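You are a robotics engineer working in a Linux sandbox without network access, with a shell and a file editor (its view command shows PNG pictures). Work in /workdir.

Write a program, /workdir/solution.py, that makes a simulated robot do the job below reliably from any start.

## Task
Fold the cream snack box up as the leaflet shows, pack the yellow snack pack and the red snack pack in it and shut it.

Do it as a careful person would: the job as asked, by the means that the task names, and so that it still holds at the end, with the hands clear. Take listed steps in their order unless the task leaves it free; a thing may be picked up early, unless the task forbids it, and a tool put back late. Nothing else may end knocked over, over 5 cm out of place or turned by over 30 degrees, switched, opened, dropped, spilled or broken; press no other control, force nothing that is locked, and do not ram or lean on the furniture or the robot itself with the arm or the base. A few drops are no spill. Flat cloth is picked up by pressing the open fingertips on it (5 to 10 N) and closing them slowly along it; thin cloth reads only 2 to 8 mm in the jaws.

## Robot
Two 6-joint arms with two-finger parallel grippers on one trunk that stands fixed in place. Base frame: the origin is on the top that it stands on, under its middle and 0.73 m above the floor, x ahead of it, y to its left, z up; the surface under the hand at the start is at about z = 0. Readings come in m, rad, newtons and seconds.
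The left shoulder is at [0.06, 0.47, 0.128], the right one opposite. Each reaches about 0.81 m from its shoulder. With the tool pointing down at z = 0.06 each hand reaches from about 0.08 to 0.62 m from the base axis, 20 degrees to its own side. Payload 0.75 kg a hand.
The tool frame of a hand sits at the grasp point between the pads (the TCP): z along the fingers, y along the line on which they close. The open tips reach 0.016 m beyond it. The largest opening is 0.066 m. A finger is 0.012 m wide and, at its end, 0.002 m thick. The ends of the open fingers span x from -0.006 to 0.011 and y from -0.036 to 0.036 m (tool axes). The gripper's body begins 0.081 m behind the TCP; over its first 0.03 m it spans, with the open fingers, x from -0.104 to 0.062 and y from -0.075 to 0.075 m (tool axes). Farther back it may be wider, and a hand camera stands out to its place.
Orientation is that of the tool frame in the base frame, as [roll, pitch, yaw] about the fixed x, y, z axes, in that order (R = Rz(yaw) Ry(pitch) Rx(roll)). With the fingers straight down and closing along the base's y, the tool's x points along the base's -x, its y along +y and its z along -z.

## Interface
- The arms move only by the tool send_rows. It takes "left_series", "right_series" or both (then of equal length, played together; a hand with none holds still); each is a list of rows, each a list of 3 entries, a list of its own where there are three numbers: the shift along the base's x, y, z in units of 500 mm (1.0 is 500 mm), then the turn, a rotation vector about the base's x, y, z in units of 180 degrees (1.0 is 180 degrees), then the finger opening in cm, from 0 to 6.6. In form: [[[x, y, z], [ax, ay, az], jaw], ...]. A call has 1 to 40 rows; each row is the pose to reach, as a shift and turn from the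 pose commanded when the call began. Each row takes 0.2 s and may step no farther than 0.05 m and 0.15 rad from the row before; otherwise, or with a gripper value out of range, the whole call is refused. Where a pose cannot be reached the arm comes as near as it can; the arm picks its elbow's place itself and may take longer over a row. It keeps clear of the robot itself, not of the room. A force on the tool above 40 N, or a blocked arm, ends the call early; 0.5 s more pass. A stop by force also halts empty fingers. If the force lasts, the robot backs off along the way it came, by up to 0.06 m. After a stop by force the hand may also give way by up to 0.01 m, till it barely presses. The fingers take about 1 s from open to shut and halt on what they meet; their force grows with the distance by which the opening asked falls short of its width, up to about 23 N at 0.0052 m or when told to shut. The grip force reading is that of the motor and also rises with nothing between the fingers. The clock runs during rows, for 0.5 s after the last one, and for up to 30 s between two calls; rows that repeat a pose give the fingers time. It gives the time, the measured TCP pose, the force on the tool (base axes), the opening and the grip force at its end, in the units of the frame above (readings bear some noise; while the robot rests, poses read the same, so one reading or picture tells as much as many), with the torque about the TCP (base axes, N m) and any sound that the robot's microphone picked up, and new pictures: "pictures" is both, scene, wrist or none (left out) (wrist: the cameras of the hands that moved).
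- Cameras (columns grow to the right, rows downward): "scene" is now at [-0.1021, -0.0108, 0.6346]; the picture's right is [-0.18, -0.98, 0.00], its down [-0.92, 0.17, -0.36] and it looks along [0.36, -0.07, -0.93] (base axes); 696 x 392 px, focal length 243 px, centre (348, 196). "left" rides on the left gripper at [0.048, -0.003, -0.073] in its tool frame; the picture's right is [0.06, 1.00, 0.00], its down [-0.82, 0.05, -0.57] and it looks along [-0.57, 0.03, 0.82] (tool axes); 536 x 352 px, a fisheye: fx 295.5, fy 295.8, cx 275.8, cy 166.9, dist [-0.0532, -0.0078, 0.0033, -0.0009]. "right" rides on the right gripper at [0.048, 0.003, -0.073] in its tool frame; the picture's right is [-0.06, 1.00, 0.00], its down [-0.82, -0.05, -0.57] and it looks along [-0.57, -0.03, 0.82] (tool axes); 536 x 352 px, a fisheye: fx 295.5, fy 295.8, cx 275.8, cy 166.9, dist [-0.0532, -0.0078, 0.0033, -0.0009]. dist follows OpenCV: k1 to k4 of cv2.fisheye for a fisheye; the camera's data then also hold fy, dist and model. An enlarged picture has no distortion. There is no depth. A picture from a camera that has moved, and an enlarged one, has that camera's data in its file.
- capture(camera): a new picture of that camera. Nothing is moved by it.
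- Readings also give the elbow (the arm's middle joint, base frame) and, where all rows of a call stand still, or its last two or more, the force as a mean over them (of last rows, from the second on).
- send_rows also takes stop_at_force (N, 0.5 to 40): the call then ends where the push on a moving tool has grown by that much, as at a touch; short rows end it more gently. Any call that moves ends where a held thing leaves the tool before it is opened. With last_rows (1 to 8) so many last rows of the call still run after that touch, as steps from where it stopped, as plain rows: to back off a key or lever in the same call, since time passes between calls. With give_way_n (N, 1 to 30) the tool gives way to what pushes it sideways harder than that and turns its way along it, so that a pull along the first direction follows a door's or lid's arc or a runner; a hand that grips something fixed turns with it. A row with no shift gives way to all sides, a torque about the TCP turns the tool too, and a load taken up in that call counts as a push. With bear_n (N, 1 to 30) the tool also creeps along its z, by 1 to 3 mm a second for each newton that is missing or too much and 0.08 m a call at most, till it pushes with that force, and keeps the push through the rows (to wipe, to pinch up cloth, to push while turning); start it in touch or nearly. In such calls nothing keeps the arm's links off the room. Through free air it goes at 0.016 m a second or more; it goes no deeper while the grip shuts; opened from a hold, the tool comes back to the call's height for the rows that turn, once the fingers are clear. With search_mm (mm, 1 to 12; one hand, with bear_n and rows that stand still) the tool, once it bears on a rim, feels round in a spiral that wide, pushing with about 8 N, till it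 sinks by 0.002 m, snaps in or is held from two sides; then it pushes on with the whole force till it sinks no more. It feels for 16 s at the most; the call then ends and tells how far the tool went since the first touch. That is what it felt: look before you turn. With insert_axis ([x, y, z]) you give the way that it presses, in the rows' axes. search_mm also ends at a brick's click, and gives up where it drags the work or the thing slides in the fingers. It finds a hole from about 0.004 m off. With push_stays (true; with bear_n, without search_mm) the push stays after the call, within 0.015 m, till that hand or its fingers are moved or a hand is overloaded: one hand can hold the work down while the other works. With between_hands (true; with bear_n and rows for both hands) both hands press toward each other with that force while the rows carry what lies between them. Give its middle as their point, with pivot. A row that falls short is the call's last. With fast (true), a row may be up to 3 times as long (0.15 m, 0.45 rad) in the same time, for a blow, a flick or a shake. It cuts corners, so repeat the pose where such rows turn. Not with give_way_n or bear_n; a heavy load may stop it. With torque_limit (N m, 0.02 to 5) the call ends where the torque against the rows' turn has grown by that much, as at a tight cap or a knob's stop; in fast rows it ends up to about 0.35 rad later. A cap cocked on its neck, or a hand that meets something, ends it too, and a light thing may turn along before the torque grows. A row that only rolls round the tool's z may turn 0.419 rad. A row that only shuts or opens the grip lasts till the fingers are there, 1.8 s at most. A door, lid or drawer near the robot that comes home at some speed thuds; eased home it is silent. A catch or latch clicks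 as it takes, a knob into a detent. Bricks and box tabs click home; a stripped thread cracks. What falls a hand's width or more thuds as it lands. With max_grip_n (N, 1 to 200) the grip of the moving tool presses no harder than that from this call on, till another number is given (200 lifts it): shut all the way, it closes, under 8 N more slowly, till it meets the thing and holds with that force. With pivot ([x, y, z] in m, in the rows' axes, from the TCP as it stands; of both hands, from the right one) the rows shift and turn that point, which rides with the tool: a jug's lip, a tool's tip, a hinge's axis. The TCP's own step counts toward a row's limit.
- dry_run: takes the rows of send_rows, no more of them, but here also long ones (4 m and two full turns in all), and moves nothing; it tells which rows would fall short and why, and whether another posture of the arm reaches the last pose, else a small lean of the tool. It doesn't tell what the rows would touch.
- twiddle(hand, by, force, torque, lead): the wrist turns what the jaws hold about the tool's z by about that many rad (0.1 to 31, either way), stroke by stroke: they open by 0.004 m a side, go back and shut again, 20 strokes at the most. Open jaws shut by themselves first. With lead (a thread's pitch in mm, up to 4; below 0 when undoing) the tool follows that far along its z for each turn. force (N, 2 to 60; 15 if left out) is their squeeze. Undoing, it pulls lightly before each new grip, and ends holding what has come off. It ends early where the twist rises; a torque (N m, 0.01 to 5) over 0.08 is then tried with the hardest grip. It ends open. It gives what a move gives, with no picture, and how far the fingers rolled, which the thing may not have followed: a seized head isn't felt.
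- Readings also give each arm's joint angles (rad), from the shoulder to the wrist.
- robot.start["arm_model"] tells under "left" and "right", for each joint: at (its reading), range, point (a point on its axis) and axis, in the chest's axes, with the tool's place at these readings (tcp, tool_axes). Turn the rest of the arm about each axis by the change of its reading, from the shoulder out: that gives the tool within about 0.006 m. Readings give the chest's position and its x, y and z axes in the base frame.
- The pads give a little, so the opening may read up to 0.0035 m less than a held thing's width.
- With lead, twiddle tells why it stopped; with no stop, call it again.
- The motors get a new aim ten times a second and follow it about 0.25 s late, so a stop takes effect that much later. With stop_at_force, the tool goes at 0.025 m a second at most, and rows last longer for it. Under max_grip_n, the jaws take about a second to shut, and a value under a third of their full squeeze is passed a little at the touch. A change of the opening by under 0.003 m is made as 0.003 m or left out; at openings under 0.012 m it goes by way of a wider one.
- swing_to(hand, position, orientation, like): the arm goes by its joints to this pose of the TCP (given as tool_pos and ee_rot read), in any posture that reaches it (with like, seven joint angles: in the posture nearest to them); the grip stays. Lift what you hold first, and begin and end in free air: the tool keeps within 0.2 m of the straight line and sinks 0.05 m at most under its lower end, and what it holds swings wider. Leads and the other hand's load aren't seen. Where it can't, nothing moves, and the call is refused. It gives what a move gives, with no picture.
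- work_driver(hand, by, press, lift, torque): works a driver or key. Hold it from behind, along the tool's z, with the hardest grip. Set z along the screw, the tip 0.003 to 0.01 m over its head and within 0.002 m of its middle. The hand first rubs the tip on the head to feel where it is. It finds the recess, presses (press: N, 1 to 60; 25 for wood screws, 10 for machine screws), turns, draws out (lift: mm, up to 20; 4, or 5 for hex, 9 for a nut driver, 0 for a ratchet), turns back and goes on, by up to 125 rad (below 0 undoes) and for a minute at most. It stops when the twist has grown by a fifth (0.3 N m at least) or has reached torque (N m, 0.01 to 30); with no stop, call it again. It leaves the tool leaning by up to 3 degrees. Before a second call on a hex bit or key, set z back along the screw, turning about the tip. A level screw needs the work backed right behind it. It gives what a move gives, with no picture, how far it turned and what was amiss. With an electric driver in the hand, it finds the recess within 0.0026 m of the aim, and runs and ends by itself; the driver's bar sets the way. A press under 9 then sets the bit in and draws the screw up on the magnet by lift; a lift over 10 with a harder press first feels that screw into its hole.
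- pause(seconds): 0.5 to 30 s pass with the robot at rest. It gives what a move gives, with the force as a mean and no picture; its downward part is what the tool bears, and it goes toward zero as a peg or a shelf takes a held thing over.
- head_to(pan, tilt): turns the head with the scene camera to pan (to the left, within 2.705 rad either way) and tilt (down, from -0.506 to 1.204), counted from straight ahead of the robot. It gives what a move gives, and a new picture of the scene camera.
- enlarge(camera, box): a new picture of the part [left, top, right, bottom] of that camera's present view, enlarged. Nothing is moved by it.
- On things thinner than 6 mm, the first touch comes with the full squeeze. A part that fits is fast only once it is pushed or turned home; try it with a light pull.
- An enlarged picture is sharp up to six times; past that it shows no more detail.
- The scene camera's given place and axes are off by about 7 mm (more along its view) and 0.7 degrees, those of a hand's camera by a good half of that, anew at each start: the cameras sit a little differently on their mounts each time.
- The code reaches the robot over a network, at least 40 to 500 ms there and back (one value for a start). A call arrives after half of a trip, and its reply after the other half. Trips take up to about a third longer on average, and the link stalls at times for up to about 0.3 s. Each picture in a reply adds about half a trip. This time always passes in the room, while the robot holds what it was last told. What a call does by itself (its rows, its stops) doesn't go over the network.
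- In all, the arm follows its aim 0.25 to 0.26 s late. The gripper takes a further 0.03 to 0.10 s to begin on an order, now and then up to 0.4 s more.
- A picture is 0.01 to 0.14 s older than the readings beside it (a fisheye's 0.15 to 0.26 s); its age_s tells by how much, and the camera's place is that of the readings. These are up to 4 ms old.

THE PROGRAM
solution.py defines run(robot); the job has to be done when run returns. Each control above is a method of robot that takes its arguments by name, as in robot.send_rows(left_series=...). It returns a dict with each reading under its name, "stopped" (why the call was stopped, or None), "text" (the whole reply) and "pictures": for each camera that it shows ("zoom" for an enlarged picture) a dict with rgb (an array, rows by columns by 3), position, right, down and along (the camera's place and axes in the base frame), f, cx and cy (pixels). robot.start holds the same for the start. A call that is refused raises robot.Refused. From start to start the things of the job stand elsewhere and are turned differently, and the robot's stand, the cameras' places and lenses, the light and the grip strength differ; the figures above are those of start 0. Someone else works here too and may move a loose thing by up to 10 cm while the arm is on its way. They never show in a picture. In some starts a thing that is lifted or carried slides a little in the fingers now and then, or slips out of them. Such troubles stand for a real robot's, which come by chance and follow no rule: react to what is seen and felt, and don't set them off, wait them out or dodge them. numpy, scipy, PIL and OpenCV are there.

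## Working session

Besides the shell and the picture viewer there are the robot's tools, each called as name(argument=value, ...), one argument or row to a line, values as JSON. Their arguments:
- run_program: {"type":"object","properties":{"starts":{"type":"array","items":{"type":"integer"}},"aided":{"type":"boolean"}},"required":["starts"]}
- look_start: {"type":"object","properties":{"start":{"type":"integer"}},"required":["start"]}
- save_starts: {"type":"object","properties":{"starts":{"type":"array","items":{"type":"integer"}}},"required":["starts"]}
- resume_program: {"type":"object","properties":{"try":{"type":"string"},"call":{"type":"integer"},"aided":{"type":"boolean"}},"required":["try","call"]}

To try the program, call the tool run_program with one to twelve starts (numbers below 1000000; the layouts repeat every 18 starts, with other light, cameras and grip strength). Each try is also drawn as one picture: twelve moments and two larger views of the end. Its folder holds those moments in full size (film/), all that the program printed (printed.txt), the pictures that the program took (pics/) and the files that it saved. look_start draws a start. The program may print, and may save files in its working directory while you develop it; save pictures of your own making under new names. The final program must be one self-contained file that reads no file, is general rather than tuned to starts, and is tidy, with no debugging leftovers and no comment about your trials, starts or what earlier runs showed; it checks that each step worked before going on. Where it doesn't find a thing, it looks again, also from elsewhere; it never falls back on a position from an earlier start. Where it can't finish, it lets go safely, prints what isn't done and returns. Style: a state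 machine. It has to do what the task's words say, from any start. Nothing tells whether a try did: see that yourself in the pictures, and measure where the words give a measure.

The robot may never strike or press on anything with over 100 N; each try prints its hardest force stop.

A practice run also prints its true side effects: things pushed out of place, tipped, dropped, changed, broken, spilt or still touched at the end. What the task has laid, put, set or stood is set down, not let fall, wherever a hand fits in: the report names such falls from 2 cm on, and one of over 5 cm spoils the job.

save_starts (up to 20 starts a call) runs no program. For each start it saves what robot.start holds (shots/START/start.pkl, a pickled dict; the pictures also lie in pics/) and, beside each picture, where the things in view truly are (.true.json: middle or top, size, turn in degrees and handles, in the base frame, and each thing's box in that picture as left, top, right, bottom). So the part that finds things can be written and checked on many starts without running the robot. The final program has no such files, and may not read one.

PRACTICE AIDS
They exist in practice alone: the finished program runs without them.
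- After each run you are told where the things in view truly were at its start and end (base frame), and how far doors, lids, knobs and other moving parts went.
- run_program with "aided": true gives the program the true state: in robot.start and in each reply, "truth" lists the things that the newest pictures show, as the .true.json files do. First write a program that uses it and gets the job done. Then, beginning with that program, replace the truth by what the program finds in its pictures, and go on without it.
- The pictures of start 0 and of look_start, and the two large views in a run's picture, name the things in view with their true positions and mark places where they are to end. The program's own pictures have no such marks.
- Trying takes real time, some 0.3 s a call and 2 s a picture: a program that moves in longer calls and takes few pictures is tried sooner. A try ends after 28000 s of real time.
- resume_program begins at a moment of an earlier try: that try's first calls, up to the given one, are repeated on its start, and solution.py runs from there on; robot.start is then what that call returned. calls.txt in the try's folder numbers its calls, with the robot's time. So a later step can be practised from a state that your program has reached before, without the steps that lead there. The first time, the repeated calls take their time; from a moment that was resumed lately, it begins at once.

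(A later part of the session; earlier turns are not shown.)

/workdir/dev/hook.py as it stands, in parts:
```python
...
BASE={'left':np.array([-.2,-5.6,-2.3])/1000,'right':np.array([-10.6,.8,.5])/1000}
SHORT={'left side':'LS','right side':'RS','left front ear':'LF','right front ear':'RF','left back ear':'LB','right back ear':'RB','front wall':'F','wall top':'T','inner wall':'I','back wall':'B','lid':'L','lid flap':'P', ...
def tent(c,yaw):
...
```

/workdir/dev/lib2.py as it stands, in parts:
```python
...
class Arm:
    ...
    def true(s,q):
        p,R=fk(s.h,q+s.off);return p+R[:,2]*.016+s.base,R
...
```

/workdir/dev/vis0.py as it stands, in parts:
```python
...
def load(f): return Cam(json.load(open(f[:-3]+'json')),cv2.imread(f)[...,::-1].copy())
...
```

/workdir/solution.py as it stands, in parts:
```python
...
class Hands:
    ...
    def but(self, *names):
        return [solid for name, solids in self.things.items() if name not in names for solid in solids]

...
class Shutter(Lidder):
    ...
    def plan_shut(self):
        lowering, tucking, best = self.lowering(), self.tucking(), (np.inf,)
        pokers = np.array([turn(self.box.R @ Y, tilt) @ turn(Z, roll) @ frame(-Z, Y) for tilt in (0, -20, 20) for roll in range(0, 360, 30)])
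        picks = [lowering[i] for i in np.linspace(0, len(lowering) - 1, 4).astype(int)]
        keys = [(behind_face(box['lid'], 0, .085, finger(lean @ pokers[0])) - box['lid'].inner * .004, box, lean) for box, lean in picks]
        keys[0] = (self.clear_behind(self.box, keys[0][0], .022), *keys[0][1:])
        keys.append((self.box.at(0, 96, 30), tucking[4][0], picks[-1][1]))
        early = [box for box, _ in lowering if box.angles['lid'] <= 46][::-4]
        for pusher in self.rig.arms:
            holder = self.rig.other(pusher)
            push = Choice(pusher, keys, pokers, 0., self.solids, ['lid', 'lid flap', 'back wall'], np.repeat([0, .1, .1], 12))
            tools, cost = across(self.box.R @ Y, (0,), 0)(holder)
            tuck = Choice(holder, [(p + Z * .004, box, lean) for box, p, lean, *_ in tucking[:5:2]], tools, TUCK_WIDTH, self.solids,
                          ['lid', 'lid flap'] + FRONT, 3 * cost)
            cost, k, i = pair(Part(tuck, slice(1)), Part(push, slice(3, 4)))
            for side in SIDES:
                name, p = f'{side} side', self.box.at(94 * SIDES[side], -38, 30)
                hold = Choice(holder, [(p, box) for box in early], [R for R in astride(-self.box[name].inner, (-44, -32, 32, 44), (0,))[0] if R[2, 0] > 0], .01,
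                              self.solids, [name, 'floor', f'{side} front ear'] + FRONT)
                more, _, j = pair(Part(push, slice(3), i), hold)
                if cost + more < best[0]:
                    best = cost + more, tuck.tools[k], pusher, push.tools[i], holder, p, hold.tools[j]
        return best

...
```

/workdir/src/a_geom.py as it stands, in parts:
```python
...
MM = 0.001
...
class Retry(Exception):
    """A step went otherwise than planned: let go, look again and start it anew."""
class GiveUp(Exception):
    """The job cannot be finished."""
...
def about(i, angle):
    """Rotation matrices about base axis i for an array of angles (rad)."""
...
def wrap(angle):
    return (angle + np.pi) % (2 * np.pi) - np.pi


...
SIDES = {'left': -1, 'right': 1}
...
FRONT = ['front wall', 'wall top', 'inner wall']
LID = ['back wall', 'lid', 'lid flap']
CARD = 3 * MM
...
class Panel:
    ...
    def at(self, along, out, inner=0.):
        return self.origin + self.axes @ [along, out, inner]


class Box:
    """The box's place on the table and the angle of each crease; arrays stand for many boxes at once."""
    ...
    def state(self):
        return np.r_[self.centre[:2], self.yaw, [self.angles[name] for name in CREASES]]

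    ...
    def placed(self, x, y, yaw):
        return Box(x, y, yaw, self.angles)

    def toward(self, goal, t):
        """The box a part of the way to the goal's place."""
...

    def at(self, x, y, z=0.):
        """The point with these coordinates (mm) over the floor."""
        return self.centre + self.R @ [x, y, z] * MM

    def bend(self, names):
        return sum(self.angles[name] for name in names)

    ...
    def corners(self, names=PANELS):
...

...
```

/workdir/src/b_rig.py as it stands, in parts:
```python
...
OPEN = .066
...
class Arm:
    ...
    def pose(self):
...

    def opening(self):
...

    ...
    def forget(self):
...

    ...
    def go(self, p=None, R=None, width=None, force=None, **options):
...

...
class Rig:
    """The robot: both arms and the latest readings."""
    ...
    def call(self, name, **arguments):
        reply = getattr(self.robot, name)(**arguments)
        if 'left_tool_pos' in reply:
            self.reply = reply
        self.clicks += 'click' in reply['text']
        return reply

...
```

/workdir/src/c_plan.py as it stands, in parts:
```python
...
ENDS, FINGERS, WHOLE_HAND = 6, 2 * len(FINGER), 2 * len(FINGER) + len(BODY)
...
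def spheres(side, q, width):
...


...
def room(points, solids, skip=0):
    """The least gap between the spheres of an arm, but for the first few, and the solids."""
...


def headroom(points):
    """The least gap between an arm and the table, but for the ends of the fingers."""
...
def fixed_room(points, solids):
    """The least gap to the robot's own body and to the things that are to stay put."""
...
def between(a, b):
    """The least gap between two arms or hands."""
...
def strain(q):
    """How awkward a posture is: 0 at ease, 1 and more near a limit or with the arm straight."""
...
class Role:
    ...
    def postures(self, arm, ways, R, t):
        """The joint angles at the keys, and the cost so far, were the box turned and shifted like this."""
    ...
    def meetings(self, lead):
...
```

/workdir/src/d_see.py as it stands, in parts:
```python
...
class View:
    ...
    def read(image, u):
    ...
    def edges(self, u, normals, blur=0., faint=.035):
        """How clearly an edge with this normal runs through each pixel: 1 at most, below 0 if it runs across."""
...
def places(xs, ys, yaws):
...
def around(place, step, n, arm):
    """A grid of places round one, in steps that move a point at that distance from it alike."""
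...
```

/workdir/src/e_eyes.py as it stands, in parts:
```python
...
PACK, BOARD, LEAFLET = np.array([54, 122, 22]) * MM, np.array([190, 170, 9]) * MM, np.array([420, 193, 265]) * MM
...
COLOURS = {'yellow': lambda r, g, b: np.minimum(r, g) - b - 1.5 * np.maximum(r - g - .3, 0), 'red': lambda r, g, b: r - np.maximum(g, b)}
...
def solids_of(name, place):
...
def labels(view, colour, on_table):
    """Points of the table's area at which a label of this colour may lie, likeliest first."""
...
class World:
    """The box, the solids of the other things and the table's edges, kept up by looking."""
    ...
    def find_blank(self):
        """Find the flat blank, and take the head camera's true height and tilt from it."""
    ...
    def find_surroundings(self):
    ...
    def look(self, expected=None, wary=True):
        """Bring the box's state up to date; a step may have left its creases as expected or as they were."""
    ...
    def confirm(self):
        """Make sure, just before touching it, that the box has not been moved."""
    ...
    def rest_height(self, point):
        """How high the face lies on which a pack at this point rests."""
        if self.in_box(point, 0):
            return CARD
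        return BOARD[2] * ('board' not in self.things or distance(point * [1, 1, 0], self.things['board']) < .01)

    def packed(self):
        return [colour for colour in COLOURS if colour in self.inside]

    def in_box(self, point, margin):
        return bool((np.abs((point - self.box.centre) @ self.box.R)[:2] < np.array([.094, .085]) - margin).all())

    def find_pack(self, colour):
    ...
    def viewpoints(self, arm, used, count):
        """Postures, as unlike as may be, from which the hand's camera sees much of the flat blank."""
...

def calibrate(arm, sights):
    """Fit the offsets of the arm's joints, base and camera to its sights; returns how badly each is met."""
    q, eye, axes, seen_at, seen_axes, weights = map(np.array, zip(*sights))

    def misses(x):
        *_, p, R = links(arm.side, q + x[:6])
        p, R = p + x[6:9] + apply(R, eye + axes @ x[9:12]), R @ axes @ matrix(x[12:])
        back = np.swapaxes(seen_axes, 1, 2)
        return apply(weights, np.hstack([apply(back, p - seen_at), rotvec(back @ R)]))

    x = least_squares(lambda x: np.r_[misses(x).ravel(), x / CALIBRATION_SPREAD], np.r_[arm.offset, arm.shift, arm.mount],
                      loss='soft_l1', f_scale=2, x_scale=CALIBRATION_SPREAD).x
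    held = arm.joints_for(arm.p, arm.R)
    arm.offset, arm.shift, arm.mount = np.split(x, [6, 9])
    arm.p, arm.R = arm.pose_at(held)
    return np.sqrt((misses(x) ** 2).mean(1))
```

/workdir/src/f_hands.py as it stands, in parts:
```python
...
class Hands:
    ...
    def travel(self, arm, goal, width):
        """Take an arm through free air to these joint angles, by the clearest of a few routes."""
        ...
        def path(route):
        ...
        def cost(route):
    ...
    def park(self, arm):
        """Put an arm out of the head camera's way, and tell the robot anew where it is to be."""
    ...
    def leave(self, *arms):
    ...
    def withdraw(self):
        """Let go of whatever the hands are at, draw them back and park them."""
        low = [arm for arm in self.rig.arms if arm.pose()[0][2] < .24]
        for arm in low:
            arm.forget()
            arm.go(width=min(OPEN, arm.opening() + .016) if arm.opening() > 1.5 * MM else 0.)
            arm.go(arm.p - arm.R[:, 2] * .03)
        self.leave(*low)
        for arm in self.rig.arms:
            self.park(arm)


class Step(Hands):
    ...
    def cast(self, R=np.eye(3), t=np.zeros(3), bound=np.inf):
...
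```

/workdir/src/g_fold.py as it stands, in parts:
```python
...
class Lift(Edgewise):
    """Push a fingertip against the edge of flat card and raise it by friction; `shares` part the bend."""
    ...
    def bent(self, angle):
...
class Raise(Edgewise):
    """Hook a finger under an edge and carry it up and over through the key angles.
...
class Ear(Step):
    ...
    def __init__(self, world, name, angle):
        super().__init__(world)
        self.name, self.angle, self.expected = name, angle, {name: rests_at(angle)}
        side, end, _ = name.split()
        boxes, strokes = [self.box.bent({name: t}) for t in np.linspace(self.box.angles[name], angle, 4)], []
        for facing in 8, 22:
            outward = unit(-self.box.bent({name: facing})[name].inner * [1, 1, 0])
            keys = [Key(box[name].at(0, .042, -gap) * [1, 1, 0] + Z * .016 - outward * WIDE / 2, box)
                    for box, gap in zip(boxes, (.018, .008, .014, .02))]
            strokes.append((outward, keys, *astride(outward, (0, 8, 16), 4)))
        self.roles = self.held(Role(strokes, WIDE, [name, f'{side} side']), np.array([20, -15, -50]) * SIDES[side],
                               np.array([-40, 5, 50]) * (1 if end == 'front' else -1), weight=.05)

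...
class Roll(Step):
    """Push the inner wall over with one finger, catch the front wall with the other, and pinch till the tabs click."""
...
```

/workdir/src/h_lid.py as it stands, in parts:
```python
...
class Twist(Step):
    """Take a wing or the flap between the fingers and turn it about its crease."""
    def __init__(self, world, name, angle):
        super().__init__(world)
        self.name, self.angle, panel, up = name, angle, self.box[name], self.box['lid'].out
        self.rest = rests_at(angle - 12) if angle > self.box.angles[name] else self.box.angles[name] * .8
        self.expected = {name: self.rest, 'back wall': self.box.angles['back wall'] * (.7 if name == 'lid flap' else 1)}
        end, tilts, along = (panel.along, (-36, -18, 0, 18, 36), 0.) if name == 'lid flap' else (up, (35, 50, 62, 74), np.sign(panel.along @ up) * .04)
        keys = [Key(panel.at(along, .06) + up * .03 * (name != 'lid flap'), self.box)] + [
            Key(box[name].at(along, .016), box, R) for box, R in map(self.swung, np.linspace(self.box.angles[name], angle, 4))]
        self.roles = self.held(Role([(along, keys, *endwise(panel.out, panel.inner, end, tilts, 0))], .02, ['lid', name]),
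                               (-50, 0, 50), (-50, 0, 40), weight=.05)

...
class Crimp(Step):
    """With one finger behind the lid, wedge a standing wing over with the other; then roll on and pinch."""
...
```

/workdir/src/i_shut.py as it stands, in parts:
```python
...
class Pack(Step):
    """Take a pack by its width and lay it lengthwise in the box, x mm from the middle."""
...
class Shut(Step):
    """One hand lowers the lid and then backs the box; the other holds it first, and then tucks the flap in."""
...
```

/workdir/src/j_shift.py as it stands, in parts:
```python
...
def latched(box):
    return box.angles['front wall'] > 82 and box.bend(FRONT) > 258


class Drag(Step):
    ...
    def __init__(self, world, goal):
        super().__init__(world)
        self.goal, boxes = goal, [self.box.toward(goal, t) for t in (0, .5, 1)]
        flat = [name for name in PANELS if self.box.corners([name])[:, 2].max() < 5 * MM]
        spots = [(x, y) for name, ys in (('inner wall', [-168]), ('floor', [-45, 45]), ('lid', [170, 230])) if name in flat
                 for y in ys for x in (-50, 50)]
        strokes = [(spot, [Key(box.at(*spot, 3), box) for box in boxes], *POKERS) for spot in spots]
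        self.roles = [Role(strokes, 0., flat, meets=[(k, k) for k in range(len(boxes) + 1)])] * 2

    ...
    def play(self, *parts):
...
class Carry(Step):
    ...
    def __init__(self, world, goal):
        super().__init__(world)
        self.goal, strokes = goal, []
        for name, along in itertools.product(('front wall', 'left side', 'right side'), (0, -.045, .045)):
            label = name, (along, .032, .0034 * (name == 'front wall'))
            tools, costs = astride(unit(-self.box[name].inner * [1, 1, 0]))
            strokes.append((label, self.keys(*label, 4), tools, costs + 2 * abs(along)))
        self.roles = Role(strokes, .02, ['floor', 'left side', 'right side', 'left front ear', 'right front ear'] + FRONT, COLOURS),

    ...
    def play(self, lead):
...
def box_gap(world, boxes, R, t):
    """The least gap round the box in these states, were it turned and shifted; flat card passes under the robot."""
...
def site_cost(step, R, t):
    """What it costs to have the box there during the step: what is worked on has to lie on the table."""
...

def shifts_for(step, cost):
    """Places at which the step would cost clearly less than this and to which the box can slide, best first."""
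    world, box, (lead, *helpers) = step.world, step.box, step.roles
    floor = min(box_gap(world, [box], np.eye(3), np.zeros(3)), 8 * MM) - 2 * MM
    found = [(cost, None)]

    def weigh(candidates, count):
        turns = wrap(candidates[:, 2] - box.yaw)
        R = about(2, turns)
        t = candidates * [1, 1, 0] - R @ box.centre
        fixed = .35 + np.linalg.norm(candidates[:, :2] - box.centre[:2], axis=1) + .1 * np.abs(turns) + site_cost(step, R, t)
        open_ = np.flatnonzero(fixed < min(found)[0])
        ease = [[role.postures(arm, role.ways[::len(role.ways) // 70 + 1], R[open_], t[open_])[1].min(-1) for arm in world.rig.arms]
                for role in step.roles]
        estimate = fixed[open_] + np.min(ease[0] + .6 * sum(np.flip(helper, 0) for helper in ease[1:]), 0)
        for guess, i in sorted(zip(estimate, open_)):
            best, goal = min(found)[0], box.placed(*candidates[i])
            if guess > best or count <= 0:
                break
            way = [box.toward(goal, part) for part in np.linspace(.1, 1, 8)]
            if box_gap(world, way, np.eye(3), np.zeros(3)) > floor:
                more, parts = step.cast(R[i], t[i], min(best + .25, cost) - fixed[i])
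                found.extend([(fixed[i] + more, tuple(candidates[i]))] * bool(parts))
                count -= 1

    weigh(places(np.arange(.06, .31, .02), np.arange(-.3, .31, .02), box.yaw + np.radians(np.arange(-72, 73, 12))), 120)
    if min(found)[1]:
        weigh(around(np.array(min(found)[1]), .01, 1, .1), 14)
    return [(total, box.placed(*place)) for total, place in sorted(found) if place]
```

```bash
cd /workdir && df -h . | tail -1 && du -sh runs && ls runs/074_start4 runs/074_start4/pics && head -c 600 runs/074_start4/calls.txt && python - <<'E'
import re
s=open('src/e_eyes.py').read()
s=s.replace("""        return [colour for colour in COLOURS if colour in self.inside]

    def in_box(self, point, margin):
        return bool((np.abs((point - self.box.centre) @ self.box.R)[:2] < np.array([.094, .085]) - margin).all())
""","""        return [colour for colour in COLOURS if colour in self.things and self.in_box(self.things[colour][0][0])]

    def in_box(self, point):
        return bool((np.abs((point - self.box.centre) @ self.box.R)[:2] < (.094, .085)).all())

    def across_box(self, colour):
        return (self.things[colour][0][0] - self.box.centre) @ self.box.R[:, 0]

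    def well_laid(self, colour):
        \"\"\"Whether the pack lies lengthwise in one half of the box, clear of where the wings and the flap go.\"\"\"
        centre, axes, size = self.things[colour][0]
        x, y, _ = ((centre + np.array([(1, 1, 0), (1, -1, 0), (-1, 1, 0), (-1, -1, 0)]) * size @ axes.T - self.box.centre) @ self.box.R).T
        return bool((x * np.sign(x.mean())).min() > -6 * MM and np.abs(x).max() < .084 and y.min() > -.064 and y.max() < .088)
""").replace("self.in_box(point, 0)","self.in_box(point)")
open('src/e_eyes.py','w').write(s)
s=open('src/b_rig.py').read()
s=s.replace("""        reply = getattr(self.robot, name)(**arguments)
""","""        try:
            reply = getattr(self.robot, name)(**arguments)
        except self.robot.Refused as refusal:
            raise Retry(f'the robot refused: {refusal}') from refusal
""")
open('src/b_rig.py','w').write(s)
s=open('src/f_hands.py').read()
s=s.replace("""        low = [arm for arm in self.rig.arms if arm.pose()[0][2] < .24]
        for arm in low:
            arm.forget()
            arm.go(width=min(OPEN, arm.opening() + .016) if arm.opening() > 1.5 * MM else 0.)
            arm.go(arm.p - arm.R[:, 2] * .03)
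        self.leave(*low)
""","""        low = [arm for arm in self.rig.arms if arm.pose()[0][2] < .22]
        for arm in self.rig.arms:
            arm.forget()
        for arm in low:
            arm.go(width=min(OPEN, arm.opening() + .016) if arm.opening() > 1.5 * MM else 0., max_grip_n=200)
            arm.go(arm.p - arm.R[:, 2] * .03)
        self.leave(*low)
""")
open('src/f_hands.py','w').write(s)
s=open('src/j_shift.py').read()
a=s.index("def shifts_for")
s=s[:a]+'''def shifts_for(step, cost):
    """Places at which the step would cost clearly less than this and to which the box can slide, best first."""
    world, box = step.world, step.box
    floor = min(box_gap(world, [box], np.eye(3), np.zeros(3)), 8 * MM) - 2 * MM
    found = [(cost, ())]

    def weigh(candidates, count):
        turns = wrap(candidates[:, 2] - box.yaw)
        R = about(2, turns)
        t = candidates * [1, 1, 0] - R @ box.centre
        fixed = .35 + np.linalg.norm(candidates[:, :2] - box.centre[:2], axis=1) + .1 * np.abs(turns) + site_cost(step, R, t)
        open_ = np.flatnonzero(fixed < min(found)[0])
        ease = [[role.postures(arm, role.ways[::len(role.ways) // 70 + 1], R[open_], t[open_])[1].min(-1) for arm in world.rig.arms]
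                for role in step.roles]
        estimate = fixed[open_] + np.min(ease[0] + .6 * sum(np.flip(helper, 0) for helper in ease[1:]), 0)
        for guess, i in sorted(zip(estimate, open_)):
            best, goal = min(found)[0], box.placed(*candidates[i])
            if guess > best or count <= 0:
                break
            way = [box.toward(goal, part) for part in np.linspace(.1, 1, 8)]
            if box_gap(world, way, np.eye(3), np.zeros(3)) > floor:
                more, parts = step.cast(R[i], t[i], min(best + .25, cost) - fixed[i])
                found.extend([(fixed[i] + more, tuple(candidates[i]))] * bool(parts))
                count -= 1

    weigh(places(np.arange(.06, .31, .02), np.arange(-.3, .31, .02), box.yaw + np.radians(np.arange(-72, 73, 12))), 120)
    if min(found)[1]:
        weigh(around(np.array(min(found)[1]), .01, 1, .1), 14)
    return [(total, box.placed(*place)) for total, place in sorted(found) if place]
'''
open('src/j_shift.py','w').write(s)
E
cat > src/k_job.py <<'E'


# ---------------------------------------------------------------- the job

EASY, HARD, HOPELESS = .8, 2.5, 12
SIGHTS = 10

# Each state: what it is to bring about, and how often it may be entered.
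STATES = {
    'survey': ('finding the box and the snack packs', 4),
    'calibrate': ('finding where the hands truly are', 12),
    'sides': ('raising the sides', 20),
    'ears': ('folding the ears in', 28),
    'front': ('rolling the front wall in', 20),
    'back': ('raising the back wall', 12),
    'wings': ('folding the wings in', 20),
    'flap': ('folding the flap in', 10),
    'pack': ('packing the snack packs', 16),
    'shut': ('shutting the lid', 14),
}


class Job(Hands):
    """The state machine. Each state looks at what has been seen, does the one step that is due and names the next state."""

    def __init__(self, world):
        super().__init__(world)
        self.state, self.visits, self.tries, self.shifts = 'survey', collections.Counter(), collections.Counter(), 0
        self.sights, self.visited = {arm.side: [] for arm in self.rig.arms}, {arm.side: [] for arm in self.rig.arms}

    def run(self):
        troubled = False
        while self.state != 'done':
            self.visits[self.state] += 1
            if self.visits[self.state] > STATES[self.state][1]:
                raise GiveUp('it went wrong too often')
            try:
                if troubled:
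                    self.recover()
                troubled, self.state = False, getattr(self, self.state)()
            except Retry as trouble:
                print(f'While {STATES[self.state][0]}: {trouble}')
                troubled = True

    def recover(self):
        self.withdraw()
        if self.state != 'survey':
            self.world.look(self.pending)

    def perform(self, steps):
        """Do the easiest of these named steps, or first shift the box to where it is easier; then see what came of it."""
        plans = {name: (cost + site_cost(step, np.eye(3), np.zeros(3)), parts)
                 for name, step in steps.items() for cost, parts in [step.cast(bound=HOPELESS)]}
        name = min(plans, key=lambda name: plans[name][0])
        step, (cost, parts) = steps[name], plans[name]
        shift = self.plan_shift(step, cost) if cost > (EASY, HARD, HARD, np.inf)[self.shifts] else None
        self.told(name, step, cost, parts, shift)
        if shift:
            (step, parts), self.shifts = shift, self.shifts + 1
        elif cost >= HOPELESS:
            raise GiveUp('the hands cannot get at the box')
        else:
            self.tries[type(step), name], self.shifts = self.tries[type(step), name] + 1, 0
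        self.pending = step.expected
        step.play(*parts)
        self.world.look(step.expected)

    def plan_shift(self, step, cost):
        best = cost, None
        for total, goal in shifts_for(step, cost)[:8]:
            move = (Carry if latched(self.world.box) else Drag)(self.world, goal)
            effort, parts = move.cast(bound=min(2 * HARD, 2 * (best[0] - total)))
            if parts:
                best = total + effort / 2, (move, parts)
        return best[1]

    def lies_flat(self, name):
        """Whether the edge is too low to get a finger under; after each lift, that is tried all the same."""
        panel = self.world.box[name]
        return panel.at(0, panel.high[1], -CARD / 2)[2] < 4 * MM and self.tries[Lift, name] <= self.tries[Raise, name]

    # The states.

    def survey(self):
        for arm in self.rig.arms:
            self.park(arm)
        self.world.find_blank()
        self.world.find_surroundings()
        return 'calibrate'

    def calibrate(self):
        for arm in self.rig.arms:
            sights, visited = self.sights[arm.side], self.visited[arm.side]
            if len(sights) < SIGHTS:
                for q in self.world.viewpoints(arm, visited, SIGHTS - len(sights)):
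                    visited.append(q)
                    self.travel(arm, q - arm.offset, 0.)
                    sight = self.world.sight(arm)
                    self.world.confirm()
                    if sight:
                        sights.append(sight)
                        misses = calibrate(arm, sights)
                        if len(sights) > 4 and misses.max() > 4:
                            del sights[np.argmax(misses)]
                            calibrate(arm, sights)
                self.park(arm)
                return 'calibrate'
        self.world.look()
        return 'sides'

    def sides(self):
        world, steps = self.world, {}
        for side in SIDES:
            name = f'{side} side'
            if self.lies_flat(name):
                steps[name] = Lift(world, {name: 1}, 30, 26)
            elif world.box.angles[name] < 82 - 4 * self.tries[Raise, name]:
                expected = {name: 88, f'{side} front ear': -20, f'{side} back ear': -20}
                steps[name] = Raise(world, [name], [(149,)], ((135, 148), (8, 10)), 10, expected, jam=20)
        if not steps:
            return 'ears'
        self.perform(steps)
        return 'sides'

    def ears(self):
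        world, angles = self.world, self.world.box.angles
        for end in 'back', 'front':
            steps = {name: Ear(world, name, min(157 + 5 * tries, 165)) for name in (f'left {end} ear', f'right {end} ear')
                     for tries in [self.tries[Ear, name]] if angles[name] < 86 - 3 * tries}
            if steps:
                break
        else:
            steps = {f'{name} again': Raise(world, [name], [(94 + 5 * tries,)], ((0, 100), (4, 4)), .5, {name: 88})
                     for name in ('left side', 'right side') for tries in [self.tries[Raise, f'{name} again']] if angles[name] < 86 - 2 * tries}
        if not steps:
            return 'front'
        self.perform(steps)
        return 'ears'

    def front(self):
        world = self.world
        if latched(world.box):
            return 'back'
        if self.lies_flat('inner wall'):
            step = Lift(world, dict(zip(FRONT, (0, .45, .55))), 22, 24, 3 * MM)
        elif world.box.angles['front wall'] < 30:
            step = Raise(world, FRONT, [(20, 10, 14), (60, 10, 14), (92, 12, 14)], ((0, 100), (4, 4.5)), 3, dict(zip(FRONT, (49, 3, 6))), 3 * MM)
        else:
            step = Roll(world)
        self.perform({'inner wall': step})
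        return 'front'

    def back(self):
        world = self.world
        if world.box.angles['back wall'] > 33 and world.box.bend(LID[:2]) > 52:
            return 'wings'
        flat = world.box.corners(['lid flap'])[:, 2].max() < 8 * MM
        self.perform({'lid flap': Raise(world, LID, [(15, 17, 1), (50, 22, 1), (92, 24, 1), (92, 45, 1)], ((0, 100), (1.5, 2)), 3,
                                        dict(zip(LID, (42, 21, 0))), *((4 * MM, 0, 2, 9) if flat else (2 * MM, 0, 3, 4)))})
        return 'back'

    def wings(self):
        world, steps = self.world, {}
        for name in 'left lid wing', 'right lid wing':
            if world.box.angles[name] < 52:
                steps[name] = Twist(world, name, 125)
            elif world.box.angles[name] < 87:
                steps[name] = Crimp(world, name, .007 if self.tries[Crimp, name] else .018)
        if not steps:
            return 'flap'
        self.perform(steps)
        return 'wings'

    def flap(self):
        name = 'lid flap'
        if self.world.box.angles[name] > 55:
            return 'pack'
        self.perform({name: Twist(self.world, name, min(128 + 6 * self.tries[Twist, name], 140))})
        return 'flap'

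    def pack(self):
        world = self.world
        for colour in COLOURS:
            world.find_pack(colour)
        for colour, other in itertools.permutations(COLOURS):
            if not world.well_laid(colour):
                xs = (-36 * np.sign(world.across_box(other)),) if other in world.packed() else (-36, 36)
                self.perform({colour: Pack(world, colour, xs)})
                return 'pack'
        for colour in COLOURS:
            del world.things[colour]
        return 'shut'

    def shut(self):
        world = self.world
        if world.box.bend(LID[:2]) > 177:
            self.rig.call('pause', seconds=10)
            world.look(Shut.expected)
            return 'done' if world.box.bend(LID[:2]) > 176 else 'shut'
        self.perform({'lid': (PressShut if world.box.bend(LID[:2]) > 165 else Shut)(world)})
        return 'shut'


def run(robot):
    job = Job(World(Rig(robot)))
    try:
        job.run()
        print('The box is folded, packed and shut.')
    except GiveUp as reason:
        try:
            job.withdraw()
        except Retry as trouble:
            print(f'The hands could not be drawn back: {trouble}')
        states = list(STATES)
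        print(f'Stopped, as {reason}. Not done:', '; '.join(STATES[state][0] for state in states[states.index(job.state):]))
E
sed -i "s/self.state, self.visits, self.tries, self.shifts = 'survey', collections.Counter(), collections.Counter(), 0/self.state, self.pending, self.shifts = 'survey', None, 0\n        self.visits, self.tries = collections.Counter(), collections.Counter()/" src/k_job.py
cat > dev/plan.py <<'E'
# offline: plan the whole job on a layout with expected outcomes
import glob,json,sys,time,pickle
exec(''.join(open(f).read() for f in sorted(glob.glob('src/[a-y]_*.py'))))
np.set_printoptions(precision=1,suppress=True,linewidth=200)
SHORT={'left side':'LS','right side':'RS','left front ear':'LF','right front ear':'RF','left back ear':'LB','right back ear':'RB','front wall':'F','wall top':'T','inner wall':'I','back wall':'B','lid':'L','lid flap':'P','left lid wing':'LW','right lid wing':'RW','left side again':'LS2','right side again':'RS2'}
def truth(n):
    T={}
    for f in glob.glob(f'shots/{n}/pics/*.true.json'):
        d=json.load(open(f));d=d if isinstance(d,list) else d.get('things',d)
        for t in d: T[t['name']]=t
    for f in glob.glob(f'runs/074_start{n}/data.pkl'): T.update(pickle.load(open(f,'rb'))['T'])
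    return T
class FA:
    def __init__(s,side): s.side=side
class FR:
    def __init__(s): s.left,s.right=s.arms=FA('left'),FA('right')
    other=Rig.other
    def call(s,*a,**k): pass
EDGE={5:.329,8:.397,14:.339}
def world_of(n):
    T=truth(n);w=World(FR());b=T['cream snack box'];w.box=Box(*b['centre'][:2],np.radians(b['yaw']));w.things={}
    for k,nm in(('box leaflet','leaflet'),('small board','board')):
        if k in T: w.things[nm]=solids_of(nm,np.r_[T[k]['centre'][:2],np.radians(T[k]['yaw'])])
    for c in COLOURS:
        t=T.get(c+' snack pack') or T['small board'];w.things[c]=[(np.r_[t['centre'][:2],.02],about(2,np.radians(t['yaw'])),PACK/2)]
    if n in EDGE: w.edges.append((X,EDGE[n]))
    w.find_pack=lambda c:None;w.look=lambda *a,**k:None
    return w
def fake(s,*parts):
    w=s.world
    if hasattr(s,'goal'): w.box=s.goal
    elif isinstance(s,Pack): w.things[s.colour]=[(w.box.at(parts[0].label[0],10,14),w.box.R,PACK/2)]
    else:
        e=dict(s.expected)
        if isinstance(s,Ear): n=s.name.split()[0]+' side';e[n]=w.box.angles[n]-3
        w.box=w.box.bent(e)
for c in Lift,Raise,Ear,Roll,Twist,Crimp,Pack,Shut,PressShut,Drag,Carry: c.play=fake
def told(s,name,step,cost,parts,shift):
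    if shift: g=shift[0].goal;print('[%.1f>%d,%d,%d]'%(cost,*g.centre[:2]*1e3,np.degrees(g.yaw)),end=' ',flush=True)
    else: print('%s%s%s%.1f'%(type(step).__name__[:2],SHORT.get(name,name[0]),parts[0].arm.side[0] if parts else '?',cost),end=' ',flush=True)
Job.told=told
if __name__=='__main__':
  for n in map(int,sys.argv[1:]):
    w=world_of(n);j=Job(w);j.state='sides';t=time.time();print(n,'%d,%d,%d'%(*w.box.centre[:2]*1e3,np.degrees(w.box.yaw)),end=': ')
    try: j.run()
    except GiveUp as e: print('GIVEUP',e,end=' ')
    print('%.0fs'%(time.time()-t))
E
export OMP_NUM_THREADS=1 OPENBLAS_NUM_THREADS=1; timeout 500 python dev/plan.py 6
```

```text
/dev/vda        252G  2.4G   79G   3% /
1000M	runs
runs/074_start4:
calls.txt
data.pkl
film
film.png
log.txt
pics
printed.txt
solution.py

runs/074_start4/pics:
000_left.json
000_left.png
000_right.json
000_right.png
000_scene.json
000_scene.png
005_scene.json
005_scene.png
006_zoom.json
006_zoom.png
007_zoom.json
007_zoom.png
1 1.0 s send_rows
2 1.8 s swing_to
3 3.8 s send_rows
4 4.6 s swing_to
5 5.8 s head_to
6 5.9 s enlarge
7 6.0 s enlarge
6 135,-140,-180: LiLSr0.1 RaLSl0.2 [79.3>170,-199,-180] LiRSr0.1 RaRSr0.2 EaLBr0.1 EaRBr0.2 EaLFl0.2 [3.6>190,-199,-197] EaRFl0.1 RaRS2l0.1 RaLS2r0.2 LiIl0.0 RaIl0.3 [5.8>200,-159,-197] RoIl0.3 [11.8>200,-119,-185] RaPr1.0 TwRWr0.6 [5.6>160,-99,-113] CrRWr0.2 [12.0>180,-79,-53] TwLWl0.8 [2.6>180,-79,-77] CrLWl0.1 [14.9>160,-89,-41] TwPl0.3 Payl0.1 Parl0.5 [4.9>160,-109,-41] ShLl4.1 28s
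```

```bash
cd /workdir && cat > dev/maps.py <<'E'
import sys;sys.path.insert(0,'dev')
from plan import *
w=world_of(6);w.things={'leaflet':solids_of('leaflet',np.array([.46,-.2,-np.pi/2]))}
S={}
A={};b0=Box(.2,0.,0.)
def mk(name,f,**k):
    A.update({n:k[v] for n,v in SHORT.items() if v in k});w.box=b0.bent(A);S[name]=f()
mk('LiLS',lambda:Lift(w,{'left side':1},30,26))
mk('RaLS',lambda:Raise(w,['left side'],[(149,)],((135,148),(8,10)),10,{}),LS=8)
mk('RaRS',lambda:Raise(w,['right side'],[(149,)],((135,148),(8,10)),10,{}),LS=88,RS=8,LF=-20,LB=-20)
mk('EaLB',lambda:Ear(w,'left back ear',157),RS=88,RF=-20,RB=-20)
mk('EaLF',lambda:Ear(w,'left front ear',157),LB=90,RB=90)
mk('RaI',lambda:Raise(w, FRONT, [(20, 10, 14), (60, 10, 14), (92, 12, 14)], ((0, 100), (4, 4.5)), 3, {}, 3 * MM),LF=90,RF=90,T=3,I=4)
mk('RoI',lambda:Roll(w),F=49,I=6)
mk('RaP',lambda:Raise(w, LID, [(15, 17, 1), (50, 22, 1), (92, 24, 1), (92, 45, 1)], ((0, 100), (1.5, 2)), 3,{},4*MM,0,2,9),F=89.5,T=80,I=99)
mk('TwLW',lambda:Twist(w,'left lid wing',125),B=42,L=21)
mk('CrLW',lambda:Crimp(w,'left lid wing',.018),LW=64,RW=64)
mk('TwP',lambda:Twist(w,'lid flap',128),LW=94,RW=94)
mk('Sh',lambda:Shut(w),B=26,P=66)
xs,ys,yaws=np.arange(.1,.29,.03),np.arange(-.24,.25,.04),np.arange(0,360,15)
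out={}
for name in sys.argv[1:]:
    s=S[name];C=places(xs,ys,np.radians(yaws));R=about(2,C[:,2]);t=C*[1,1,0]-R@b0.centre;c=site_cost(s,R,t);t0=time.time();B=6 if name=='Sh' else 2.5
    for i in range(len(C)):
        c[i]+=s.cast(R[i],t[i],B-c[i])[0] if c[i]<B else 0
    c=c.reshape(len(ys),len(xs),len(yaws));pickle.dump(c,open(f'dev/map_{name}.pkl','wb'))
    print(name,'%.0fs'%(time.time()-t0),' '.join('%d:%.1f(%d,%d)n%d'%(a,c[...,k].min(),xs[j]*100+.5,round(ys[i]*100),(c[...,k]<B/2.5).sum()) for k,a in enumerate(yaws) for i,j in [np.unravel_index(c[...,k].argmin(),c.shape[:2])] if c[...,k].min()<B*.8),flush=True)
E
export OMP_NUM_THREADS=1 OPENBLAS_NUM_THREADS=1; (python dev/maps.py RaP TwLW CrLW RoI > /tmp/m1 &  python dev/maps.py TwP Sh EaLF RaRS > /tmp/m2; wait); cat /tmp/m1 /tmp/m2
```

```text
RaP 4s 0:0.4(25,12)n16 15:1.7(19,0)n0 30:1.6(22,0)n0 45:0.4(25,8)n4 60:1.1(28,8)n0 150:1.2(22,-4)n0 165:1.7(19,0)n0 180:0.5(19,-4)n9 195:1.1(13,-12)n0 270:0.5(22,16)n7 285:0.3(22,12)n12 300:0.5(19,8)n12 315:0.3(25,12)n7 330:0.3(25,8)n19 345:0.3(25,4)n18
TwLW 3s 0:0.4(19,4)n20 15:0.4(28,12)n15 30:0.6(28,8)n11 45:0.5(22,-16)n5 60:0.4(22,-16)n4 75:0.7(25,-4)n2 90:0.6(10,-20)n8 105:0.7(10,-16)n1 120:0.7(28,8)n2 135:0.4(22,-8)n12 150:0.4(19,-4)n15 165:0.9(16,-8)n3 225:1.3(10,16)n0 240:0.4(13,12)n8 255:0.4(19,4)n19 270:0.4(19,4)n22 285:0.4(16,12)n22 300:0.4(19,12)n22 315:0.4(28,8)n17 330:0.6(13,-12)n15 345:0.4(19,0)n15
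CrLW 3s 0:1.4(19,0)n0 15:1.2(19,0)n0 30:1.2(25,8)n0 45:1.3(28,12)n0 60:0.4(22,-12)n3 75:0.5(19,-20)n5 90:0.4(10,24)n7 105:1.2(10,-16)n0 150:0.7(28,24)n2 165:0.4(19,24)n10 180:0.9(13,24)n1 270:0.2(19,0)n11 285:0.2(19,8)n30 300:0.2(22,8)n29 315:0.2(25,12)n13 330:0.9(28,16)n1
RoI 8s 0:0.2(19,-16)n41 15:0.2(16,-16)n36 30:0.2(19,-24)n39 45:0.3(13,12)n29 60:0.3(10,16)n17 75:0.3(22,12)n14 90:0.4(28,12)n13 105:0.2(28,12)n20 120:0.2(25,16)n33 135:0.2(19,12)n47 150:0.2(19,12)n48 165:0.2(22,8)n41 180:0.2(19,4)n33 195:1.2(25,16)n0 210:0.3(10,16)n2 225:1.0(22,4)n0 240:1.3(19,8)n0 255:0.6(10,20)n1 270:0.5(16,16)n6 285:0.8(16,-16)n1 300:0.4(28,16)n4 315:0.2(28,12)n11 330:0.2(22,0)n23 345:0.2(19,-4)n19
TwP 4s 0:0.4(22,12)n11 15:0.9(22,16)n1 30:0.4(13,12)n2 45:0.3(13,12)n16 60:0.2(16,12)n21 75:0.2(22,12)n20 90:0.3(22,-16)n24 105:0.2(22,-12)n15 120:0.2(16,-12)n13 135:0.3(13,-12)n13 150:0.4(13,-12)n2 165:1.1(22,-16)n0 180:0.4(22,-12)n10 195:0.2(22,-12)n18 210:0.1(16,-12)n18 225:0.2(13,-12)n15 240:0.3(10,-16)n6 255:0.6(10,-20)n3 270:1.8(10,16)n0 285:0.6(16,8)n8 300:0.3(10,16)n22 315:0.1(16,8)n31 330:0.1(19,12)n32 345:0.2(22,12)n26
Sh 11s 0:4.3(19,-12)n0 30:4.4(22,-4)n0 45:4.3(16,8)n0 60:4.4(19,8)n0 75:4.6(10,16)n0 105:4.6(10,-16)n0 120:4.3(22,-8)n0 135:4.3(16,-8)n0 150:4.3(25,8)n0 165:4.5(28,12)n0 180:4.3(22,12)n0 195:4.4(19,16)n0 210:4.4(13,12)n0 225:4.8(10,16)n0 300:4.5(22,8)n0 315:4.3(16,-12)n0 330:4.3(13,-12)n0 345:4.4(22,-16)n0
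EaLF 15s 0:0.1(25,20)n38 15:0.1(22,20)n31 30:0.1(16,8)n27 45:0.1(13,12)n24 60:0.1(10,16)n20 75:0.2(16,12)n18 90:0.2(13,-16)n23 105:0.2(19,16)n25 120:0.1(22,12)n28 135:0.1(22,8)n39 150:0.1(13,-12)n45 165:0.1(22,4)n41 180:0.1(19,0)n41 195:0.2(13,-20)n13 210:0.5(10,16)n5 225:1.0(22,-20)n5 240:1.1(19,12)n0 255:0.6(10,20)n3 270:0.2(25,12)n10 285:0.2(19,12)n16 300:0.2(22,12)n18 315:0.1(28,12)n12 330:0.1(28,12)n21 345:0.1(25,4)n35
RaRS 14s 0:0.2(19,16)n23 15:0.2(19,16)n25 30:0.2(19,20)n27 45:0.2(13,-20)n19 60:0.2(13,-4)n16 75:0.2(13,0)n12 90:0.2(22,16)n18 105:0.2(28,12)n18 120:0.2(19,8)n23 135:0.2(22,12)n23 150:0.2(25,12)n22 165:0.2(25,8)n22 180:0.2(19,-20)n14 195:0.4(13,24)n2 210:1.3(22,12)n0 225:1.0(22,16)n1 240:1.1(19,20)n0 255:0.9(25,16)n2 270:0.2(22,16)n11 285:0.2(25,16)n16 300:0.2(16,8)n26 315:0.2(19,12)n29 330:0.2(19,20)n25 345:0.2(22,16)n23
```

```bash
cd /workdir && for r in 055 058 064 066 067 072 073; do echo "== $r"; grep -hE "PLAN|LOOK" runs/${r}_start6/log.txt | sed -E 's/ +/ /g; s/\[ /[/g; s/ \]/]/g' | sed -E 's/LS.* (B[0-9])/\1/' | cut -c1-170; done
```

```text
== 055
1 LOOK LS90 RS90 LF90 RF90 LB88 RB86 F90 T80 I99 L3.9 P0.7 LW0.7 RW0.5 @229,-62,2 -179/0
6 LOOK LS90 RS90 LF90 RF90 LB88 RB86 F90 T80 I99 L3.9 P0.7 LW0.7 RW0.5 @229,-62,2 -179/0
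PLAN 0.58 0.04 right z [3.1 -2.6 -9.1] x [9.5 0.9 3.] hold [-30. -10. 3.] z [0.9 4.9 -8.7]
40 LOOK B42 L21 P1.5 LW0.7 RW0.5 @228,-59,2 -179/0
== 058
1 LOOK B42 L21 P1.5 LW0.7 RW0.5 @228,-59,2 -179/0
6 LOOK B42 L21 P1.5 LW0.7 RW0.5 @228,-59,2 -179/0
PLAN 0.03 -0.04 right z [-8.2 -2.5 -5.1] x [-5.7 3.8 7.3] hold [0. 0. 3.] z [0.6 2.5 -9.7]
36 LOOK B42 L20 P1.3 LW0.7 RW65 @228,-59,2 -179/0
PLAN 0.17 -0.01 right z [-9.4 -1.6 -3.] x [-3.4 4.3 8.3] hold [-0. 40. 3.] z [0.6 2.5 -9.7]
68 LOOK B42 L21 P1.1 LW0.7 RW65 @230,-59,2 -178/0
PLAN 28.63 0.04 left z [8.2 -2.6 -5.1] x [5.7 3.8 7.2] hold [50. -0. 3.] z [-1.9 -1.7 -9.7]
== 064
1 LOOK B42 L20 P1.3 LW0.7 RW65 @228,-59,2 -179/0
6 LOOK B42 L20 P1.3 LW0.7 RW65 @228,-59,2 -179/0
PLAN 1.16 -0.025 right z [-0. -9.7 -2.3] x [-0. 2.3 -9.7] hold [-0. 55. 3.] z [-0.7 2.5 -9.7]
50 LOOK B43 L21 P1.2 LW0.6 RW102 @225,-60,2 -177/0
== 066
1 LOOK B42 L20 P1.2 LW64 RW102 @188,-67,2 152/0
6 LOOK B42 L20 P1.2 LW64 RW102 @188,-67,2 152/0
PLAN 2.16 0.025 right z [-0. -9.9 1.3] x [-0. 1.3 9.9] hold [-0. 55. 3.] z [-0.4 2.6 -9.7]
47 LOOK B43 L22 P1.1 LW94 RW102 @190,-69,2 150/0
62 LOOK B42 L21 P1.1 LW94 RW102 @211,-73,2 -170/0
PLAN 0.43 0.04 right z [-8.8 -2. -4.2] x [4.7 -3.8 -8.] hold [0. 0. 3.] z [2.1 1.5 -9.7]
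86 LOOK B14 L36 P44 LW94 RW102 @208,-80,2 -170/0
PLAN 0.07 0.0 right z [-0. -7.6 6.4] x [10. 0. 0.] hold [0. 55. 3.] z [-0.4 5. -8.7]
124 LOOK B13 L31 P46 LW94 RW102 @209,-79,2 -169/0
== 067
1 LOOK B42 L21 P1.1 LW94 RW102 @211,-73,2 -170/0
6 LOOK B42 L21 P1.1 LW94 RW102 @211,-73,2 -170/0
PLAN 0.32 0.0 right z [-3.1 -4. -8.6] x [9.5 -1.3 -2.8] hold [-50. 0. 3.] z [-0.5 2.5 -9.7]
31 LOOK B26 L21 P66 LW94 RW102 @209,-61,2 -170/0
PLAN 0.02 0.0 right z [-0. -7.3 6.8] x [10. -0. 0.] hold [0. 55. 3.] z [-0.2 2.6 -9.7]
73 LOOK B31 L-0.8 P103 LW94 RW102 @210,-62,2 -170/0
== 072
1 LOOK B26 L21 P66 LW94 RW102 @209,-61,2 -170/0
6 LOOK B26 L21 P66 LW94 RW102 @209,-61,2 -170/0
8 LOOK LB88 RB86 B26 L21 P66 @209,-61,2 -170/0
10 LOOK LB88 RB86 B26 L21 P66 @209,-61,2 -170/0
30 LOOK LB88 RB86 B26 L21 P66 @209,-61,2 -170/0
32 LOOK LB88 RB86 B26 L21 P66 @209,-61,2 -170/0
34 LOOK LB88 RB86 B26 L21 P66 @209,-61,2 -170/0
51 LOOK LB88 RB86 B26 L21 P66 @209,-61,2 -170/0
== 073
1 LOOK B26 L21 P66 LW94 RW102 @209,-61,2 -170/0
6 LOOK B26 L21 P66 LW94 RW102 @209,-61,2 -170/0
PLAN 4.55 [0. 0. -10.] right z [0. 0. -10.] x [6.4 7.7 0.] hold [-94. -38. 30.] z [-0. 6.9 -7.2]
68 LOOK B88 L94 P85 @202,-37,2 -170/0
77 LOOK B88 L94 P85 @202,-37,2 -170/0
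79 LOOK B88 L94 P85 @202,-37,2 -170/0
```

```bash
cd /workdir && cat > dev/why.py <<'E'
import sys;sys.path.insert(0,'dev')
from plan import *
def why(step,R=np.eye(3),t=np.zeros(3),parts=None,cost=None):
    if parts is None: cost,parts=step.cast(R,t)
    o='%.2f site %.2f'%(cost,site_cost(step,R,t));ats=[]
    for role,part in zip(step.roles,parts):
        i=[k for k in range(len(role.plain)) if np.allclose(role.plain[k],part.R) and str(role.labels[role.stroke[k]])==str(part.label)][0]
        q,c=role.postures(part.arm,np.array([i]),R,t);at=spheres(part.arm.side,q,role.width)[:,0];q=q[:,0];ats.append(at)
        mm=lambda v:np.round(np.array(v)*1e3).astype(int)
        o+='\n  %s %s z%s base %.2f rest %s handles %s head %d strain %s q %s robot %s things %s limbs %s'%(part.arm.side[0],part.label if np.ndim(part.label)==0 or len(part.label)==2 else '',np.round(step.box.R.T@part.R[:,2]*10).astype(int),role.cost[i],
          mm([room(h[i],r)+3*MM for h,(r,hs) in zip(role.hands,role.solids)]),mm([room(h[i],hs,FINGERS) for h,(r,hs) in zip(role.hands,role.solids)]),headroom(role.hands[:,i]).min()*1e3,strain(q),q[strain(q).argmax()],
          mm(fixed_room(at,[]).min()),mm(room(at,step.world.but(*role.handled)).min()),mm(min(room((p-t)@R,r+hs,WHOLE_HAND) for p,(r,hs) in zip(at,role.solids))))
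        if len(ats)>1: o+=' clash %s'%mm([between(at[k],ats[0][j]) for j,k in role.meetings(step.roles[0])])
    return o
def at(w,x,y,yaw,**k):
    A=dict(LS=90,RS=90,LF=90,RF=90,LB=90,RB=90,F=89.5,T=80,I=99)|k
    w.box=Box(x/1e3,y/1e3,np.radians(yaw),{n:A[v] for n,v in SHORT.items() if v in A})
if __name__=='__main__':
    w=world_of(6)
    at(w,228,-59,181,B=42,L=20,RW=65);print(why(Crimp(w,'right lid wing',.018)))
    at(w,188,-67,152,B=42,L=20,RW=100,LW=64);print(why(Crimp(w,'left lid wing',.018)))
    at(w,209,-61,190,B=26,L=21,RW=100,LW=94,P=66);del w.things['red'],w.things['yellow'];print(why(Shut(w)))
E
export OMP_NUM_THREADS=1 OPENBLAS_NUM_THREADS=1; python dev/why.py
```

```text
4.28 site 0.00
  r -0.025 z[ 0 -9 -4] base 2.44 rest [47 21 14  4 -1  0] handles [68 34 19  7  4  5] head 116 strain [1.  0.5 0.4 0.4 0.2 0.  0.5] q [ 2.1 -0.8  2.9 -1.3  1.   2.3] robot 31 things 197 limbs 99
  l (0, 55) z[  0   3 -10] base 0.02 rest [29 28 28 28 28 28] handles [60 60 60 60 60 60] head 50 strain [-0. -0. -0. -0. -0. -0. -0.] q [-1.3  0.8  1.1 -0.1  1.  -1.2] robot 130 things 53 limbs 133 clash [136  92  82  69  55  50 152]
1.27 site 0.00
  r 0.025 z[  0 -10   1] base 1.16 rest [60 42 23  8  3  4] handles [73 37 19  7  3  3] head 26 strain [0.3 0.3 0.3 0.3 0.  0.  0.2] q [ 0.3 -0.1  2.6  1.4  1.5  0.3] robot 47 things 80 limbs 99
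  l (0, 55) z[  0   3 -10] base 0.02 rest [27 27 27 27 27 27] handles [58 58 58 58 58 58] head 51 strain [-0. -0. -0. -0. -0. -0. -0.] q [-1.3  0.8  1.1 -0.2  1.1  1.9] robot 56 things 120 limbs 134 clash [126  85  67  52  41  40 143]
5.73 site 0.00
  r None z[  0   0 -10] base 0.00 rest [83 64 80 77 33] handles [62 43 72 76 60] head 59 strain [ 0.1  0.   0.   0.   0.  -0. ] q [-0.1 -0.   2.5  1.   1.3 -0.4] robot 84 things 37 limbs 164
  l left z[ 0  7 -7] base 4.24 rest [124 105  -4] handles [34 34 34] head 45 strain [0.9 0.9 0.9 0.5] q [-1.   0.4  1.9 -1.2  0.3 -1.7] robot 164 things 37 limbs 121 clash [319 174 108]
  l None z[ -3   0 -10] base 0.10 rest [52 47 29] handles [42 37 32] head 91 strain [-0. -0. -0. -0.] q [-1.4  0.5  1.1  0.3  1.5 -1.6] robot 70 things 73 limbs 169 clash [ 29 117 134]
```

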